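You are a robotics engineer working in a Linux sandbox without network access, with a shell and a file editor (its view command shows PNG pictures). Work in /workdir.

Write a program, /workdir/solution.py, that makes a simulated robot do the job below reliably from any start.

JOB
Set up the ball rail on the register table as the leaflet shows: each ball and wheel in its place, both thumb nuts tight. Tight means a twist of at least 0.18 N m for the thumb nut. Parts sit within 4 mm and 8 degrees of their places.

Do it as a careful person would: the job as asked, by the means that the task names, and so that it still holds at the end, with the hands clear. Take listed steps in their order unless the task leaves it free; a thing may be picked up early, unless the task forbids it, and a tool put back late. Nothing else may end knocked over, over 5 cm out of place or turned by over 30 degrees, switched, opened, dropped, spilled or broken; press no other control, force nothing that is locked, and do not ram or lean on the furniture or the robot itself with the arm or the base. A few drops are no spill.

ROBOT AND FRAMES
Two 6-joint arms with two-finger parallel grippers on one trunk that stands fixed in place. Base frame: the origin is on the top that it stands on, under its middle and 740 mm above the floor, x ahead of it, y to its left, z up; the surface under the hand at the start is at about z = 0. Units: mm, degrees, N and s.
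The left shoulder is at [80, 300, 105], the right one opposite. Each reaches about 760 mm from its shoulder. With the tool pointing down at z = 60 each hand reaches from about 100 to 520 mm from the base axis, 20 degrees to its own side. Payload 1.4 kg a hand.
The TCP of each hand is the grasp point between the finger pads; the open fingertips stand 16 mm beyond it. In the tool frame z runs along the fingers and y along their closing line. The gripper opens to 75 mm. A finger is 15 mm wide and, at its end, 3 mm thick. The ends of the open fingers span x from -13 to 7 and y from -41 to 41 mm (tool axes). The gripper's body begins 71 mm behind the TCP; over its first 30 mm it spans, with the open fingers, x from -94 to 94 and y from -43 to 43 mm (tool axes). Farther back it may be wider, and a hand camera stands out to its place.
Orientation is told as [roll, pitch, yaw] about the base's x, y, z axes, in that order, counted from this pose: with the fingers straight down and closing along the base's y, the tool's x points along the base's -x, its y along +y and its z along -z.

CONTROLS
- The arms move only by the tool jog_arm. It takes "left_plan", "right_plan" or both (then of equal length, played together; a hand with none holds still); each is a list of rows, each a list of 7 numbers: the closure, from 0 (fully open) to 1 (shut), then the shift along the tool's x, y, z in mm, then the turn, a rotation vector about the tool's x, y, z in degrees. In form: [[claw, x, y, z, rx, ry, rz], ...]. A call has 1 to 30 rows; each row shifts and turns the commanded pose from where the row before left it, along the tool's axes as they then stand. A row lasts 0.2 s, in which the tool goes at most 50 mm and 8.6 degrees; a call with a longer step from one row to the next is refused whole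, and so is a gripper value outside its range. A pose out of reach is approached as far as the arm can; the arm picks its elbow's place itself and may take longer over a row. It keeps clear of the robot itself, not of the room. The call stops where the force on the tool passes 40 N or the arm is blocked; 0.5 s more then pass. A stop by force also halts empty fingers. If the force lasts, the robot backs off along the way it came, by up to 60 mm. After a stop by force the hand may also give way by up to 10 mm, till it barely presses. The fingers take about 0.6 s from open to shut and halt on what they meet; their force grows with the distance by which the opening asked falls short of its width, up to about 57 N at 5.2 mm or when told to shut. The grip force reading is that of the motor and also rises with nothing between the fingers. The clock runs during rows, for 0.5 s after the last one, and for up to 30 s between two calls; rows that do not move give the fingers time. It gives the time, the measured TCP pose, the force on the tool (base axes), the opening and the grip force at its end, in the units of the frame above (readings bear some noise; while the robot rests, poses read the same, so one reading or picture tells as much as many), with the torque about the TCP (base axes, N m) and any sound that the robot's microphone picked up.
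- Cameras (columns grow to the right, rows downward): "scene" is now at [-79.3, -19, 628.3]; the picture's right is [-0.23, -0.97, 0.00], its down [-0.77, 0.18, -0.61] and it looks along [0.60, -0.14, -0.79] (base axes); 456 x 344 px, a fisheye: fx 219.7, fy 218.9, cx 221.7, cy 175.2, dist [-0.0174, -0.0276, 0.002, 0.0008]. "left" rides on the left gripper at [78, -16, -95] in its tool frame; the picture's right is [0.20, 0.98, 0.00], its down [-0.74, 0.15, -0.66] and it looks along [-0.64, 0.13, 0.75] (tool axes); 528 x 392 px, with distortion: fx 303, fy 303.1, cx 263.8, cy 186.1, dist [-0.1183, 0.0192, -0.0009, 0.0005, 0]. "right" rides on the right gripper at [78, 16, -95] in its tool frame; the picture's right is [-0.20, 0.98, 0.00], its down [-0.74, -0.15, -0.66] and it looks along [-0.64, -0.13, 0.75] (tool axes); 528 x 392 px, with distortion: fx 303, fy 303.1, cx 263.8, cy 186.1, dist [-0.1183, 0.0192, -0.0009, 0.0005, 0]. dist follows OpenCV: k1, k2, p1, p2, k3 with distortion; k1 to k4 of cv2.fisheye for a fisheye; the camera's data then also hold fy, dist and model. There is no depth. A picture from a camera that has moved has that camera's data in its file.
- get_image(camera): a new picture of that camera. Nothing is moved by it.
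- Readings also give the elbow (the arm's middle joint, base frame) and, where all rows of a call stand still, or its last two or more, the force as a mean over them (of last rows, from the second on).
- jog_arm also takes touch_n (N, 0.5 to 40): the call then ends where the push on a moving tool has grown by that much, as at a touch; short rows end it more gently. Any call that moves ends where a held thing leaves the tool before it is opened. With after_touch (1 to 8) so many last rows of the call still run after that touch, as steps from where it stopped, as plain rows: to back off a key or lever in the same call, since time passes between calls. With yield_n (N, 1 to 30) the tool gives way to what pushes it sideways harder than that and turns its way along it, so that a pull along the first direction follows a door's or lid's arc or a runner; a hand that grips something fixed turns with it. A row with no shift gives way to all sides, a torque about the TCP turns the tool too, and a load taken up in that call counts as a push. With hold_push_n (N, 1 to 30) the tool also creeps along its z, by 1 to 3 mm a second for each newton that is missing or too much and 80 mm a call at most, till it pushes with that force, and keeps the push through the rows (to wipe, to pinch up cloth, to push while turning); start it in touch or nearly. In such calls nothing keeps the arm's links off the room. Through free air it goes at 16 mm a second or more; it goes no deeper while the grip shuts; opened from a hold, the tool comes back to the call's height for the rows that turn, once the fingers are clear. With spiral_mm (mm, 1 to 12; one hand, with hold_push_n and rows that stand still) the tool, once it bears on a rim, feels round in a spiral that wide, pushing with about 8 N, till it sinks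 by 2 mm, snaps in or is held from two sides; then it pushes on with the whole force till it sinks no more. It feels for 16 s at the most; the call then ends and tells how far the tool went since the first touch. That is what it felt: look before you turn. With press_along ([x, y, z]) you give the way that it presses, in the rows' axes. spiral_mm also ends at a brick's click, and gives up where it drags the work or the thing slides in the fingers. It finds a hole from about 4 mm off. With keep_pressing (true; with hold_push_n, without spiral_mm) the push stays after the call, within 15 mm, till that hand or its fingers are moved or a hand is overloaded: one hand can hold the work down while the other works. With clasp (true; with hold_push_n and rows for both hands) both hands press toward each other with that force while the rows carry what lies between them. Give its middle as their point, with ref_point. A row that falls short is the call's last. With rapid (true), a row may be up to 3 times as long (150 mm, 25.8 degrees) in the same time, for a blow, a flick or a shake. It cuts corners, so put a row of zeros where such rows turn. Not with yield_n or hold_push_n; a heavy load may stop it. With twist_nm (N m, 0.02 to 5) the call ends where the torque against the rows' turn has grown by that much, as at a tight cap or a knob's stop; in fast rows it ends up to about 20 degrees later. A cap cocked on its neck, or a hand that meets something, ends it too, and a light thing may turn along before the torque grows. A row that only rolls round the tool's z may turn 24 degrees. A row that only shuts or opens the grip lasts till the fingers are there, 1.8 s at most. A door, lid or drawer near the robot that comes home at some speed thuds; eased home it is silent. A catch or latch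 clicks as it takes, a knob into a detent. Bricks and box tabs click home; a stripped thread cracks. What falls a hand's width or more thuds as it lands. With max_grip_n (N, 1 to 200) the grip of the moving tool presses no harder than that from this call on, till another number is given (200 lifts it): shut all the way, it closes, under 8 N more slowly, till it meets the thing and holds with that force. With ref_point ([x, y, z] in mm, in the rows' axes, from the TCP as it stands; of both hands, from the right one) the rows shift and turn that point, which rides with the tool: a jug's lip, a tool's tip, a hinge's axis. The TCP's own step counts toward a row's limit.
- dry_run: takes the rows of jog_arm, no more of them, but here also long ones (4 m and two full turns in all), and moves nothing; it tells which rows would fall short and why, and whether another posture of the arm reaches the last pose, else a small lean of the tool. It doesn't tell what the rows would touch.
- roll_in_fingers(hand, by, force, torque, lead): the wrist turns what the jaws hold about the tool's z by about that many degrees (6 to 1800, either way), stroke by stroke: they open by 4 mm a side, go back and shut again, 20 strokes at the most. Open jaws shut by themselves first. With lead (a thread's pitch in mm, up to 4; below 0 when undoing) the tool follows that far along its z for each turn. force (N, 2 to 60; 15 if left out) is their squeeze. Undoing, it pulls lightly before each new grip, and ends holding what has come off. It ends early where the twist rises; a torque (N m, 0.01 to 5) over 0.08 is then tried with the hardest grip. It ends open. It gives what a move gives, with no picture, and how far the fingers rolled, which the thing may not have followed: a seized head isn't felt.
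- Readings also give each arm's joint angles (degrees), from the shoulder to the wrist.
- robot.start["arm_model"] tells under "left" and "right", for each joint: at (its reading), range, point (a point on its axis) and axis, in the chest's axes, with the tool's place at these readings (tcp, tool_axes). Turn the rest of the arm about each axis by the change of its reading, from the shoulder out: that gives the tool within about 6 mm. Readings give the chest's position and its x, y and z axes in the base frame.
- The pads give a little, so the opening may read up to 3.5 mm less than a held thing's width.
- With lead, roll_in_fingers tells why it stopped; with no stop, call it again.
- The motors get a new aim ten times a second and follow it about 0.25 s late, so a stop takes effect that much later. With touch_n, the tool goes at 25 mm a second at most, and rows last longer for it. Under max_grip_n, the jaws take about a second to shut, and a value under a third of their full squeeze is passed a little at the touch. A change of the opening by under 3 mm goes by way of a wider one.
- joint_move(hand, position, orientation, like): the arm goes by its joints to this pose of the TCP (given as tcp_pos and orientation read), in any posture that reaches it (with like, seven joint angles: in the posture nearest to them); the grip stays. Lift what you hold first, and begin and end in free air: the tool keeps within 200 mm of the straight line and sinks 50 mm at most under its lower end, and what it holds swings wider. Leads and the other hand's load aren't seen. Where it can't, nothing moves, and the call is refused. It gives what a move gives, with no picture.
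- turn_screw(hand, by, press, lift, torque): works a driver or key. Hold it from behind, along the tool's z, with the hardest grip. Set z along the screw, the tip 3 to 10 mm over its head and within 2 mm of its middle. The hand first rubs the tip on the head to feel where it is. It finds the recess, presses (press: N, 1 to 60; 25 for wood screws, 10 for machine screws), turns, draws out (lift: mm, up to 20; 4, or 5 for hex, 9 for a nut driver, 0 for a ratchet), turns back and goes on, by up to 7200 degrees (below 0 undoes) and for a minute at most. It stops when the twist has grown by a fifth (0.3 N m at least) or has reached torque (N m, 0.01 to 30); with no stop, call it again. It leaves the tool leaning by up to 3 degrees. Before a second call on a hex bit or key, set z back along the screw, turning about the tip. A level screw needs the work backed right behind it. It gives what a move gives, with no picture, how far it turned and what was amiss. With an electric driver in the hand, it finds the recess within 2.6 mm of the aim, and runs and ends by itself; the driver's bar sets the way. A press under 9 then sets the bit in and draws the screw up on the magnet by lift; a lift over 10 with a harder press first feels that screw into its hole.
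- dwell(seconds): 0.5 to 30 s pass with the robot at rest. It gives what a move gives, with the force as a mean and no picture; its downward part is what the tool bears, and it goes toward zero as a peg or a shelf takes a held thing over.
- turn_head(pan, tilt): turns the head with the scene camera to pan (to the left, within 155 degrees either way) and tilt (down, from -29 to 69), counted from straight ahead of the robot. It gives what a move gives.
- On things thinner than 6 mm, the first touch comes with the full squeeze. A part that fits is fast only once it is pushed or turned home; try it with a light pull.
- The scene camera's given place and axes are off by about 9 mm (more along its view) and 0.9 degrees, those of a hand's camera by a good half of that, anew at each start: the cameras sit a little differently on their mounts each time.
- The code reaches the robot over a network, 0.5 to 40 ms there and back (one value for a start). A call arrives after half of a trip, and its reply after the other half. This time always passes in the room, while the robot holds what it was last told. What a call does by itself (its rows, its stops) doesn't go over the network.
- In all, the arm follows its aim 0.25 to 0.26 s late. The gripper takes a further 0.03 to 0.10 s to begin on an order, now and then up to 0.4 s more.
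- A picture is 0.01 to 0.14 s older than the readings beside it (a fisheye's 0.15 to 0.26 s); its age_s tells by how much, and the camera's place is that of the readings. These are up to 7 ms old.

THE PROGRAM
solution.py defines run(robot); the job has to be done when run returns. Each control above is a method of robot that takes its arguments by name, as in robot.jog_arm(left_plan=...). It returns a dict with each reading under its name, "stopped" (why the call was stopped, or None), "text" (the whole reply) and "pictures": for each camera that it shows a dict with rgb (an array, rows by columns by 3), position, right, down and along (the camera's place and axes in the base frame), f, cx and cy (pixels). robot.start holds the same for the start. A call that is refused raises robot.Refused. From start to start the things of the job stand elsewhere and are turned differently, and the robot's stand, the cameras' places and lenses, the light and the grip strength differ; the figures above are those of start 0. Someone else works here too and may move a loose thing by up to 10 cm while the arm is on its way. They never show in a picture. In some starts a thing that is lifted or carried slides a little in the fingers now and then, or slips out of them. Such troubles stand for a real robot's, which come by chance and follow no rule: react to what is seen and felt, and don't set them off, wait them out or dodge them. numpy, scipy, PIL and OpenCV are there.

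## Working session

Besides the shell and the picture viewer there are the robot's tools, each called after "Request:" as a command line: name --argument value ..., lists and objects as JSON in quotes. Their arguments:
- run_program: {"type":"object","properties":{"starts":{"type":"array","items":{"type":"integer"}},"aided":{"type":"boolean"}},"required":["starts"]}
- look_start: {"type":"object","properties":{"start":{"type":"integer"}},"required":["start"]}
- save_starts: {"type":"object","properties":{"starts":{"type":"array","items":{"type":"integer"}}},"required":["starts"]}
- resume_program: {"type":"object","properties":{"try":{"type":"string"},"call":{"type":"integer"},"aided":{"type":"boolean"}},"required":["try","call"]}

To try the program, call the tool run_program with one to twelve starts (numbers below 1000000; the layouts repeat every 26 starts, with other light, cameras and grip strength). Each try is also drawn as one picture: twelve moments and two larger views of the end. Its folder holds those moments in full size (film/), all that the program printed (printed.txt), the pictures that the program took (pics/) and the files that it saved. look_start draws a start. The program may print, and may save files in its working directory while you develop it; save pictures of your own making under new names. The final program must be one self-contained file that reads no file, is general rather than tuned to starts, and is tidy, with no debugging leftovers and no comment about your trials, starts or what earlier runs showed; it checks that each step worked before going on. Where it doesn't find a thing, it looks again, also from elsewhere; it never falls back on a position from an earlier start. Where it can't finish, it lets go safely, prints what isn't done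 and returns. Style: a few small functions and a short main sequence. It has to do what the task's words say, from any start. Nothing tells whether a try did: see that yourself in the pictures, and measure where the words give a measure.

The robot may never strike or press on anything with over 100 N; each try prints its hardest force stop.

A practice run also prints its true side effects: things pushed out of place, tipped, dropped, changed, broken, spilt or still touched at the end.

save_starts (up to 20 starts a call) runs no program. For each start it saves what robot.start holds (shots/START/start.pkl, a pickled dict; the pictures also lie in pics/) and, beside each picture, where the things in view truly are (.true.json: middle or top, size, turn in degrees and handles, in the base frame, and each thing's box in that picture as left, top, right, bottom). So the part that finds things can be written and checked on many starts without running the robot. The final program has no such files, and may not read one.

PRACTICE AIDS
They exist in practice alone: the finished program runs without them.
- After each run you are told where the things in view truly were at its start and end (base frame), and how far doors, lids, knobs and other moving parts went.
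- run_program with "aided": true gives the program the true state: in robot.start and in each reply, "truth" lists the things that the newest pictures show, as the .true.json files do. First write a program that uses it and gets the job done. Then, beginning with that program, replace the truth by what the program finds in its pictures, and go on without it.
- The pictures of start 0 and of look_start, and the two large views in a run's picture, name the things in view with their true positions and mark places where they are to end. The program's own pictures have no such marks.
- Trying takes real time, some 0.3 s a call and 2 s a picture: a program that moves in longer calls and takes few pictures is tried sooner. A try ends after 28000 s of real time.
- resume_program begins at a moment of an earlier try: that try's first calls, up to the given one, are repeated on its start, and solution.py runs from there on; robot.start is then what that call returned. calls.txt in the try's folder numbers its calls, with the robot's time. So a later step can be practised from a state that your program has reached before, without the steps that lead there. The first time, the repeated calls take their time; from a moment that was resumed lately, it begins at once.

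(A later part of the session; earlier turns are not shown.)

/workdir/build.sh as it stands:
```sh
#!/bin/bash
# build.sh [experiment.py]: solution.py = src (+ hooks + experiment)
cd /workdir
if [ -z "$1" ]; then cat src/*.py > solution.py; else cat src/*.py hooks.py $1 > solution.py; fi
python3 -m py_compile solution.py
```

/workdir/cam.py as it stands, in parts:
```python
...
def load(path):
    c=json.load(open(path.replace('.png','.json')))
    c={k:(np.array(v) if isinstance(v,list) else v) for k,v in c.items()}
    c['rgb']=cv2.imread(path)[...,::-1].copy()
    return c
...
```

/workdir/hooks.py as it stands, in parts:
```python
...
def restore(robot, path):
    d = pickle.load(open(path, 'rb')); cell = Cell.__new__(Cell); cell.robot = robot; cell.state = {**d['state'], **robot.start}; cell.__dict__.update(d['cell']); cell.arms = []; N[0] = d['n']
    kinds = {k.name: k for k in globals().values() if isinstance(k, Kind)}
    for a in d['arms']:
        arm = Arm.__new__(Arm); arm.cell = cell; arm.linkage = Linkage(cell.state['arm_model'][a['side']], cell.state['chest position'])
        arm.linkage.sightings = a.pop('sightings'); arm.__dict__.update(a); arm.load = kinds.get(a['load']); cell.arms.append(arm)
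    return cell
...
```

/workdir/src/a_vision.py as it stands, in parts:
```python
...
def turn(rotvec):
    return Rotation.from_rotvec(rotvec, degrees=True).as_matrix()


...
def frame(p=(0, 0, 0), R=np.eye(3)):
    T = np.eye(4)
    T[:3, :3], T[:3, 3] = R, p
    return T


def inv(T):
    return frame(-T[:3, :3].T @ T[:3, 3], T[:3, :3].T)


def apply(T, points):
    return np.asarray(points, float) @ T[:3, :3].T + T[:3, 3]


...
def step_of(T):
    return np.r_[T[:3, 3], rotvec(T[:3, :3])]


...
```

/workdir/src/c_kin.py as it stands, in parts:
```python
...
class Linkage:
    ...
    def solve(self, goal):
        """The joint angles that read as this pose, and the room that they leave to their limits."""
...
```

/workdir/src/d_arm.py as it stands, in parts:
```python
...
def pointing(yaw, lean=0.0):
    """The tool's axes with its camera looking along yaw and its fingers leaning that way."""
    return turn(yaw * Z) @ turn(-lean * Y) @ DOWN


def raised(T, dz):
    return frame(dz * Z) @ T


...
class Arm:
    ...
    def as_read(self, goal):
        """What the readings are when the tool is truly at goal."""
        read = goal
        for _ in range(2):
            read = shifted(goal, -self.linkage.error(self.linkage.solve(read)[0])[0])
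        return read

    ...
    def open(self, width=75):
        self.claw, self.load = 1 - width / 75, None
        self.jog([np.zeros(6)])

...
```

```bash
cd /workdir && cat runs/007_start0/printed.txt | head -62
```

```text
start [ 0.35 -0.23  0.48 -0.1   0.06 -0.07] [ 0.6  2.3 -1.4] [-0.04  0.   -0.02]
dither [ 0.2   0.23  1.25  0.1   0.15 -0.07] [-1.   0.  -2.4] [-0.02  0.02  0.  ]
dither [ 0.71  0.06 -0.05  0.2   0.15 -0.17] [-0.6  0.8 -1.6] [0.   0.   0.01]
dither [ 0.34 -0.35  1.06  0.19  0.06  0.23] [-0.5 -0.3 -2.2] [ 0.03 -0.01 -0.05]
dither [ 0.77 -1.28  1.39  0.09 -0.05 -0.17] [ 0.   0.4 -2. ] [-0.03  0.05 -0.05]
dither (1, 0) [-0.59 -0.48  0.96  0.09  0.16  0.23] [-0.1 -1.2 -3.3] [ 0.01  0.03 -0.02]
dither (1, 0) [-2.3  -0.96  0.38 -0.01  0.16 -0.07] [-0.4 -0.4 -2.7] [ 0.03  0.   -0.01]
dither (0, 1) [-1.87 -0.44  1.27 -0.01  0.05 -0.07] [-0.3 -0.6 -3. ] [-0.02 -0.01  0.03]
dither (0, 1) [-1.3  -0.07  0.96  0.19  0.15  0.03] [ 0.7  0.4 -2.3] [ 0.   -0.01  0.  ]
dither (-1, -1) [-0.3  -0.7   1.47 -0.    0.15 -0.17] [-0.7 -0.6 -2.7] [-0.01  0.04  0.  ]
dither (-1, -1) [ 0.17 -2.73  0.78 -0.    0.26 -0.08] [ 0.  -0.4 -3. ] [ 0.01 -0.02 -0.04]
updown [ 0.58 -2.45  0.98 -0.1   0.26  0.02] [ 0.2  1.  -2. ] [-0.01  0.03  0.01]
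updown [ 0.37 -3.25  1.58 -0.1   0.26 -0.18] [-1.   0.  -0.9] [-0.05  0.04 -0.02]
updown [ 0.27 -3.47  1.5  -0.11  0.27 -0.08] [ 0.3  0.8 -1.3] [-0.02  0.01 -0.03]
updown [-0.02 -2.42  0.88 -0.    0.26  0.02] [ 1.1  1.6 -1.9] [-0.02  0.02  0.01]
updown (1, 0) [-0.53 -3.07  1.3  -0.11  0.27 -0.08] [ 0.5  2.4 -1. ] [-0.09  0.01  0.  ]
updown (1, 0) [-2.07 -2.37  0.35 -0.    0.36 -0.08] [ 0.6  2.4 -1.6] [ 0.02 -0.02  0.01]
updown (0, 1) [-1.9  -2.7   0.89 -0.11  0.16 -0.07] [ 0.9  2.8 -1. ] [-0.05  0.04 -0.02]
updown (0, 1) [-1.43 -1.55  1.98 -0.11  0.26 -0.08] [ 0.6  0.5 -2.5] [-0.05  0.03  0.01]
updown (-1, -1) [-0.46 -1.88  1.72 -0.21  0.07 -0.07] [-0.2  0.  -1.3] [-0.04  0.    0.  ]
updown (-1, -1) [ 1.3  -2.78  3.64 -0.32 -0.13  0.03] [ 0.4  0.3 -0.1] [-0.03  0.03  0.03]
rest [ 0.8  -3.1   3.65 -0.32 -0.13 -0.07] [-0.2 -0.8 -1.7] [-0.02  0.03 -0.01]
rest [ 0.8  -3.1   3.65 -0.32 -0.13 -0.07] [-0.5  0.2 -1.7] [-0.06  0.    0.  ]
rest [ 0.8  -3.1   3.65 -0.32 -0.13 -0.07] [ 1.  -0.2 -2.2] [-0.05  0.02 -0.04]
up 1 [ 0.67 -2.85  3.34 -0.21 -0.03 -0.07] [-1.7 -1.6 -2.4] [0.   0.04 0.01]
up 1 [ 0.33 -2.86  4.21 -0.21  0.07 -0.07] [-2.  -0.5 -2.7] [ 0.   -0.02 -0.01]
up 1 [-0.11 -2.82  4.4  -0.11  0.16 -0.07] [-1.1 -0.3 -3. ] [ 0.03  0.   -0.02]
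up 1 [-0.24 -2.5   4.9  -0.1   0.26 -0.08] [-1.3 -0.8 -2.7] [0.02 0.06 0.02]
up 1 [-0.14 -2.19  5.28 -0.1   0.26  0.02] [-3.9 -5.1 -3.8] [0.03 0.01 0.01]
up 1 [-0.65 -2.37  5.89 -0.    0.26 -0.08] [ 0.7 -0.5 -2.9] [-0.01  0.02  0.01]
up 1 [-0.05 -1.94  6.78 -0.    0.26  0.02] [-1.6 -4.2 -5.4] [ 0.02 -0.02  0.01]
up 1 [ 0.48 -2.56  8.51 -0.11  0.16 -0.07] [-1.4 -0.7 -3.8] [ 0.    0.   -0.01]
down 1 [ 0.89 -2.75  8.2  -0.11  0.17  0.03] [ 0.  -1.1 -1.2] [0.   0.02 0.02]
down 1 [ 0.62 -3.2   7.84 -0.21  0.07 -0.07] [ 1.9  1.2 -1.8] [-0.01  0.03  0.03]
down 1 [ 0.52 -3.1   7.74 -0.21  0.07 -0.07] [-0.9 -0.2 -2. ] [0.01 0.04 0.02]
down 1 [ 0.29 -2.89  6.52 -0.11  0.17 -0.07] [ 1.   2.1 -2.2] [-0.02  0.05  0.01]
down 1 [ 0.12 -3.34  6.22 -0.21  0.07 -0.17] [ 3.2  4.9 -1.6] [-0.05  0.03 -0.05]
down 1 [ 0.09 -3.01  5.1  -0.1   0.16 -0.17] [-1.6 -1.  -3.7] [-0.04 -0.02 -0.03]
down 1 [ 0.73 -3.06  4.03 -0.21  0.07 -0.07] [-0.2  1.  -1.9] [-0.02 -0.01  0.01]
down 1 [ 0.44 -2.86  2.71 -0.21  0.06 -0.07] [ 0.  -0.1 -1.3] [ 0.    0.   -0.01]
== aim (0, 0) [ 0.51  1.66 -5.46  0.09 -0.05  0.33] [-0.4 -2.4 -2.2] [-0.06 -0.04  0.03]
   down 4 [ 1.84  0.57 -6.38 -0.12 -0.44  0.14] [ 0.   0.  -1.5] [-0.06  0.02  0.02]
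   down 4 [ 1.36  0.94 -9.79 -0.12 -0.44  0.14] [ 0.9  0.7 -1.3] [-0.02  0.08  0.01]
   down 4 [  1.63   1.2  -14.83  -0.02  -0.34   0.24] [ 4.   3.9 -1. ] [-0.01  0.06  0.02]
   down 4 [  1.05   1.25 -18.22  -0.02  -0.34   0.14] [-1.  -0.7 -2.3] [-0.03  0.03 -0.02]
== aim (1.5, 0) [ 1.96  0.11 -3.59 -0.11 -0.25 -0.26] [ 2.2  2.6 -1.5] [-0.03  0.01  0.05]
   down 4 [ 2.5   0.06 -6.68 -0.21 -0.35 -0.26] [-0.6 -0.7 -0.8] [-0.12  0.01  0.02]
   down 4 [  0.11   0.71 -10.63  -0.1   -0.05  -0.27] [ 0.  -0.1 -1.4] [-0.02  0.    0.04]
   down 4 [  0.76   0.54 -14.02  -0.2   -0.14  -0.27] [-0.3  0.9 -1.9] [-0.02  0.    0.  ]
   down 4 [  1.11   0.71 -17.01  -0.21  -0.24  -0.17] [ 0.6  0.8 -2. ] [-0.01  0.03 -0.01]
== aim (0, 1.5) [-0.27  2.08 -4.72 -0.2  -0.14 -0.07] [-0.9 -0.8 -2.4] [0.   0.   0.04]
   down 4 [ 0.4   1.5  -6.69 -0.31 -0.34 -0.16] [ 0.9 -0.5 -2.7] [-0.04  0.03  0.01]
   down 4 [ -0.09   1.17 -10.29  -0.22  -0.34  -0.06] [ 0.7  1.7 -1.4] [-0.05  0.   -0.01]
   down 4 [  0.05   1.1  -13.16  -0.32  -0.44  -0.06] [ 0.5  0.5 -2.4] [-0.04  0.02 -0.01]
   down 4 [ -0.16   0.85 -18.29  -0.32  -0.34  -0.06] [ 0.2  1.6 -1.9] [-0.04  0.03 -0.02]
== aim (2.5, 0) [ 1.86 -0.69 -5.13 -0.1   0.05 -0.17] [-1.2 -0.6 -0.8] [-0.06  0.03 -0.04]
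   down 4 [ 2.52  0.01 -7.13 -0.1  -0.05 -0.07] [1.1 0.9 1. ] [0.05 0.03 0.  ]
   down 4 [ 2.85  0.11 -7.31 -0.11 -0.14  0.03] [2.1 2.2 2.2] [-0.03  0.06  0.02]
   down 4 [ 2.45 -0.02 -7.53 -0.71 -0.43 -0.06] [2.3 2.2 3.7] [ 0.02 -0.01 -0.01]
   down 4 [ 2.66  0.2  -7.74 -0.71 -0.43  0.04] [0.8 1.9 6.7] [-0.04  0.02  0.  ]
== aim (0, -2.5) [ 0.52 -2.36 -4.81  0.17 -0.14  0.03] [ 2.3  4.6 -0.9] [-0.08  0.02 -0.01]
   down 4 [ 0.96 -2.63 -7.09  0.07 -0.24  0.04] [-1.  -0.5 -1.5] [ 0.02  0.03 -0.04]
```

```bash
cd /workdir && python3 - <<'EOF'
import pickle,cv2,numpy as np
L=pickle.load(open('runs/005_start1/log.pkl','rb'))
ims=[cv2.resize((255*(e['pic']['rgb'][::-1,::-1,::-1]/255.)**.6).astype(np.uint8),None,fx=1.2,fy=1.2) for e in L if e['tag']=='other']
f=cv2.imread('runs/007_start0/film.png'); print(f.shape)
cv2.imwrite('v/a.png',np.hstack(ims))
EOF
ls runs/007_start0/film
cat > x3.py <<'EOF'

def run(robot):
    cell = restore(robot, '/workdir/runs/006_start0/cp_table.pkl'); arm = cell.arms[1]
    c = apply(cell.table, (-108, -230, 16)); print(c)
    first = True
    for yaw in (90, 60, 30, 0, -90):
        for lean in (0, 20, -20):
            G = frame(c, pointing(yaw, lean)) @ frame((0, 0, -11))
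            here = arm.read; rows = []
            for g in (raised(G, 70), G):
                g = arm.as_read(g); rows.append([0.5, *map(float, step_of(inv(here) @ g))]); here = g
            r = robot.dry_run(right_plan=rows)
            if first: print(r.keys()); first = False
            print(yaw, lean, arm.linkage.solve(g), r['stopped'], r['text'][:420].replace('\n', ' / '))
EOF
./build.sh x3.py
```

```text
(1000, 1280, 3)
00_0s.png
01_15s.png
02_32s.png
03_48s.png
04_62s.png
05_76s.png
06_94s.png
07_104s.png
08_116s.png
09_130s.png
10_153s.png
11_162s.png
```

View /workdir/v/a.png

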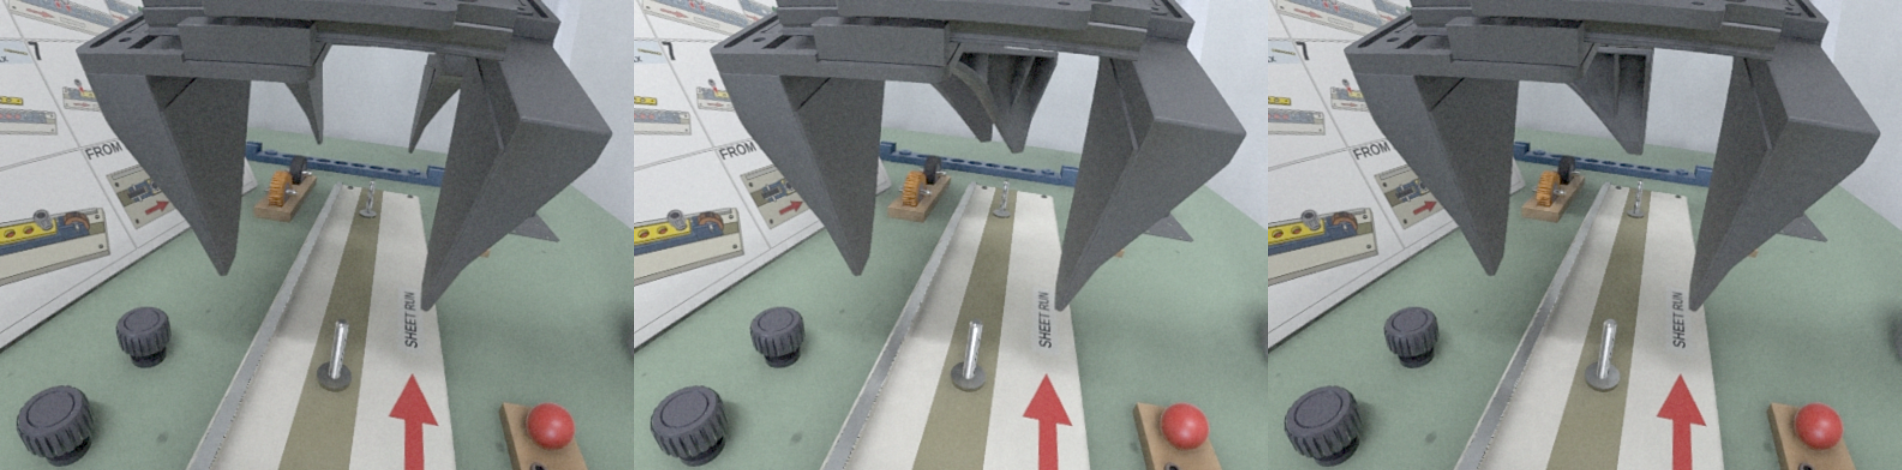

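Request:
resume_program --try "006_start0" --call 20

```text
start 0: the program ran to its end; ended at 27 s after 15 calls; force stops 0; side effects: none; picture: runs/008_start0/film.png
truly, at the start (base frame, mm): ball rail middle [288.0, -379.0, 13.0], turned 4.0 degrees; keeper bar middle [285.0, 240.0, 15.0], turned 0.0 degrees; steel ball middle [147.0, 125.0, 16.0], turned -90.0 degrees; glass ball middle [147.0, 167.0, 16.0], turned -90.0 degrees; rubber wheel middle [353.0, -241.0, 22.0], turned -90.0 degrees; brush wheel middle [353.0, -161.0, 22.0], turned -90.0 degrees; thumb nut middle [349.0, 155.0, 13.0], turned -157.0 degrees; thumb nut middle [358.0, 62.0, 13.0], turned 164.0 degrees; orange ink can middle [595.0, 285.0, 46.0], turned -80.0 degrees; colour strip middle [220.0, 375.0, 14.0], turned 0.0 degrees; post nut middle [345.0, 485.0, 12.0], turned -180.0 degrees; green ink can middle [585.0, 420.0, 46.0], turned -87.0 degrees; leaflet middle [515.0, -30.0, 133.0], turned -96.0 degrees; colour strip middle [220.0, 525.0, 14.0], turned 0.0 degrees; front cover middle [220.0, 600.0, 14.0], turned 0.0 degrees
truly, at the end (base frame, mm): ball rail middle [288.0, -379.0, 13.0], turned 4.0 degrees; keeper bar middle [285.0, 240.0, 15.0], turned 0.0 degrees; rubber wheel middle [353.0, -241.0, 22.0], turned -90.0 degrees; brush wheel middle [353.0, -161.0, 22.0], turned -90.0 degrees; thumb nut middle [349.0, 155.0, 13.0], turned -157.0 degrees; thumb nut middle [358.0, 62.0, 13.0], turned 164.0 degrees; colour strip middle [220.0, 375.0, 14.0], turned 0.0 degrees; colour strip middle [220.0, 450.0, 14.0], turned 0.0 degrees; post nut middle [345.0, 485.0, 12.0], turned -180.0 degrees; front cover middle [220.0, 600.0, 14.0], turned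 0.0 degrees; green ink can middle [585.0, 420.0, 46.0], turned -87.0 degrees; orange ink can middle [595.0, 285.0, 46.0], turned -80.0 degrees; leaflet middle [515.0, -30.0, 133.0], turned -96.0 degrees
30 0 (array([ 20.51, -26.38, 147.39,  61.79,  89.91,  -6.9 ]), np.float64(26.214377014475694)) None right hand would fall short: row 1, 2 (row 1: the arm would meet the robot's body; short by 17.0 mm and 3.0 degrees; no clear posture reaches the last pose from here)
30 20 (array([ 13.33, -54.31, 155.93,  61.98,  84.51, -13.07]), np.float64(19.074622614764195)) None right hand would fall short: row 1, 2 (row 1: the arm would meet the robot's body; short by 49.0 mm and 9.0 degrees; no clear posture reaches the last pose from here)
30 -20 (array([ 23.16,  -1.85, 137.58,  66.88,  92.08,  -3.96]), np.float64(21.116835082891455)) None right hand would fall short: row 2 (row 2: the arm would meet the robot's body; short by 52.0 mm and 0.0 degrees; no clear posture reaches the last pose from here; it does with the tool turned by [-7.0, 13.0, 0.0] degrees about the base axes)
0 0 (array([ 11.19, -26.51, 147.48,  61.87,  89.85,  13.79]), np.float64(26.126015056480448)) None right hand would fall short: row 2 (row 2: the arm would meet the robot's body; short by 23.0 mm and 0.0 degrees; no clear posture reaches the last pose from here; it does with the tool turned by [-15.0, 1.0, 1.0] degrees about the base axes)
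0 20 (array([ 20.37, -53.99, 155.84,  62.2 ,  96.74,  21.95]), np.float64(19.158488975263737)) None right hand would fall short: row 1, 2 (row 1: the arm would meet the robot's body; short by 54.0 mm and 6.0 degrees; no clear posture reaches the last pose from here; it does with the tool turned by [-19.0, 22.0, -6.0] degrees about the base axes)
0 -20 (array([  7.83,  -2.02, 137.8 ,  66.85,  87.09,   9.84]), np.float64(21.154714311763556)) None every row is in reach
-90 0 (array([-10.03, -40.72, 153.11,  70.33,  89.76,  82.57]), np.float64(17.6714510213053)) None right hand would fall short: row 1, 2 (row 1: the arm would meet the robot's body; short by 27.0 mm and 13.0 degrees; no clear posture reaches the last pose from here)
-90 20 (array([ 26.42, -34.13, 149.99,  75.83, 107.32, 120.38]), np.float64(-2.38082418876175)) None right hand would fall short: row 1, 2 (row 1: the arm would meet the robot's body; short by 29.0 mm and 14.0 degrees; no clear posture reaches the last pose from here)
-90 -20 (array([-38.69, -25.11, 153.5 ,  67.13,  74.47,  52.16]), np.float64(20.865548787874715)) None right hand would fall short: row 1, 2 (row 1: the arm would meet the robot's body; short by 22.0 mm and 11.0 degrees; no clear posture reaches the last pose from here)
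```

```bash
cd /workdir && head -8 runs/008_start0/printed.txt | cut -c1-330
cat > x3.py <<'EOF'

def run(robot):
    cell = restore(robot, '/workdir/runs/006_start0/cp_table.pkl')
    for arm, y in ((cell.arms[1], -230), (cell.arms[1], -188), (cell.arms[0], 207)):
      c = apply(cell.table, (-108, y, 16)); print(c)
      x_, y_, _ = c - arm.linkage.base; az = np.degrees(np.arctan2(y_, x_)); print('az', az, np.hypot(x_, y_))
      via = arm.as_read(frame(arm.linkage.base + turn(az * Z) @ [220, 0, 100], pointing(az)))
      for lean in ((0, -10, -20, -30, -40) if y == -230 else (0, -15)):
        out = []
        for roll in (-90, -60, -30, 0, 30, 60, 90):
            G = frame(c, pointing(az, lean) @ turn(-roll * Z)) @ frame((0, 0, -11))
            here = arm.read; rows = []
            for g in (via, arm.as_read(G @ frame((0, 0, -50))), arm.as_read(G)):
                rows.append([0.5, *map(float, step_of(inv(here) @ g))]); here = g
            t = robot.dry_run(**{arm.side + '_plan': rows})['text']
            out.append('ok' if 'every row' in t else t.split('row ')[1].split('(')[0] + t.split('short by ')[1].split(' mm')[0])
        print(lean, out)
EOF
./build.sh x3.py
```

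```text
[ 135. -268.   16.]
dict_keys(['stopped', 'text', 'right hand would fall short', 'pictures'])
90 0 (array([ 37.39, -33.27, 150.42,  65.43,  90.02, -50.02]), np.float64(22.56569808318028)) None right hand would fall short: row 1, 2 (row 1: the arm would meet the robot's body; short by 27.0 mm and 13.0 degrees; no clear posture reaches the last pose from here)
90 20 (array([  5.36, -42.06, 152.45,  70.17,  70.36, -81.68]), np.float64(17.83318494329616)) None right hand would fall short: row 1, 2 (row 1: the arm would meet the robot's body; short by 31.0 mm and 16.0 degrees; no clear posture reaches the last pose from here)
90 -20 (array([ 53.98, -12.27, 145.72,  65.5 , 101.4 , -31.86]), np.float64(22.501691738810138)) None right hand would fall short: row 1, 2 (row 1: the arm would meet the robot's body; short by 17.0 mm and 9.0 degrees; no clear posture reaches the last pose from here; it does with the tool turned by [-20.0, 21.0, -8.0] degrees a
60 0 (array([ 29.52, -28.66, 148.46,  62.91,  89.97, -27.88]), np.float64(25.094158398238008)) None right hand would fall short: row 1, 2 (row 1: the arm would meet the robot's body; short by 10.0 mm and 3.0 degrees; no clear posture reaches the last pose from here; it does with the tool turned by [-6.0, 29.0, 0.0] degrees about
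60 20 (array([  7.68, -49.54, 154.61,  65.06,  74.57, -47.97]), np.float64(20.38642198115528)) None right hand would fall short: row 1, 2 (row 1: the arm would meet the robot's body; short by 18.0 mm and 6.0 degrees; no clear posture reaches the last pose from here)
60 -20 (array([ 38.51,  -5.2 , 140.39,  66.17,  96.95, -17.83]), np.float64(21.8253586064737)) None right hand would fall short: row 1, 2 (row 1: the arm would meet the robot's body; short by 7.0 mm and 2.0 degrees; no clear posture reaches the last pose from here; it does with the tool turned by [-4.0, 14.0, -4.0] degrees about
```

Request:
resume_program --try "006_start0" --call 20

```text
start 0: the program ran to its end; ended at 28 s after 63 calls; force stops 0; side effects: none; picture: runs/009_start0/film.png
truly, at the start (base frame, mm): ball rail middle [288.0, -379.0, 13.0], turned 4.0 degrees; keeper bar middle [285.0, 240.0, 15.0], turned 0.0 degrees; steel ball middle [147.0, 125.0, 16.0], turned -90.0 degrees; glass ball middle [147.0, 167.0, 16.0], turned -90.0 degrees; rubber wheel middle [353.0, -241.0, 22.0], turned -90.0 degrees; brush wheel middle [353.0, -161.0, 22.0], turned -90.0 degrees; thumb nut middle [349.0, 155.0, 13.0], turned -157.0 degrees; thumb nut middle [358.0, 62.0, 13.0], turned 164.0 degrees; orange ink can middle [595.0, 285.0, 46.0], turned -80.0 degrees; colour strip middle [220.0, 375.0, 14.0], turned 0.0 degrees; post nut middle [345.0, 485.0, 12.0], turned -180.0 degrees; green ink can middle [585.0, 420.0, 46.0], turned -87.0 degrees; leaflet middle [515.0, -30.0, 133.0], turned -96.0 degrees; colour strip middle [220.0, 525.0, 14.0], turned 0.0 degrees; front cover middle [220.0, 600.0, 14.0], turned 0.0 degrees
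truly, at the end (base frame, mm): ball rail middle [288.0, -379.0, 13.0], turned 4.0 degrees; keeper bar middle [285.0, 240.0, 15.0], turned 0.0 degrees; rubber wheel middle [353.0, -241.0, 22.0], turned -90.0 degrees; brush wheel middle [353.0, -161.0, 22.0], turned -90.0 degrees; thumb nut middle [349.0, 155.0, 13.0], turned -157.0 degrees; thumb nut middle [358.0, 62.0, 13.0], turned 164.0 degrees; colour strip middle [220.0, 375.0, 14.0], turned 0.0 degrees; colour strip middle [220.0, 450.0, 14.0], turned 0.0 degrees; post nut middle [345.0, 485.0, 12.0], turned -180.0 degrees; colour strip middle [220.0, 525.0, 14.0], turned 0.0 degrees; post nut middle [345.0, 550.0, 12.0], turned -180.0 degrees; front cover middle [220.0, 600.0, 14.0], turned 0.0 degrees; green ink can middle [585.0, 420.0, 46.0], turned -87.0 degrees; orange ink can middle [595.0, 285.0, 46.0], turned -80.0 degrees; back cover middle [330.0, 750.0, 31.0], turned -90.0 degrees; leaflet middle [515.0, -30.0, 133.0], turned -96.0 degrees
[ 135. -268.   16.]
az 23.26318550264298 81.52821597459373
0 ['2, 3 24.0', '2, 3 13.0', 'ok', '2, 3 29.0', '2, 3 21.0', '2, 3 19.0', '2, 3 27.0']
-10 ['2, 3 9.0', '3 46.0', 'ok', '2, 3 6.0', '3 40.0', '2, 3 5.0', '2, 3 10.0']
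-20 ['3 27.0', 'ok', 'ok', '3 25.0', '3 15.0', '3 15.0', '3 34.0']
-30 ['ok', 'ok', 'ok', 'ok', 'ok', 'ok', 'ok']
-40 ['2 17.0', 'ok', 'ok', 'ok', 'ok', 'ok', '2 15.0']
[ 135. -226.   16.]
az 44.731007706303515 105.43078298106298
0 ['2, 3 8.0', '3 30.0', 'ok', '2, 3 14.0', '3 48.0', '2, 3 5.0', '2, 3 9.0']
-15 ['ok', 'ok', 'ok', '3 18.0', 'ok', '3 4.0', '3 4.0']
[135. 169.  16.]
az -60.20325453234488 150.72707122478033
0 ['ok', 'ok', 'ok', 'ok', 'ok', 'ok', 'ok']
-15 ['ok', 'ok', 'ok', 'ok', 'ok', 'ok', 'ok']
```

```bash
cd /workdir && python3 - <<'EOF'
import cv2,numpy as np,glob
f=sorted(glob.glob('runs/006_start0/film/*'))
ims=[cv2.imread(f[i]) for i in (2,3,8,11)]; print(ims[0].shape)
ims=[cv2.resize((255*(i/255.)**.7).astype(np.uint8),None,fx=900/i.shape[1],fy=900/i.shape[1],interpolation=cv2.INTER_CUBIC) for i in ims]
cv2.imwrite('v/a.png',np.vstack([np.hstack(ims[:2]),np.hstack(ims[2:])]))
EOF
```

```text
(400, 640, 3)
```

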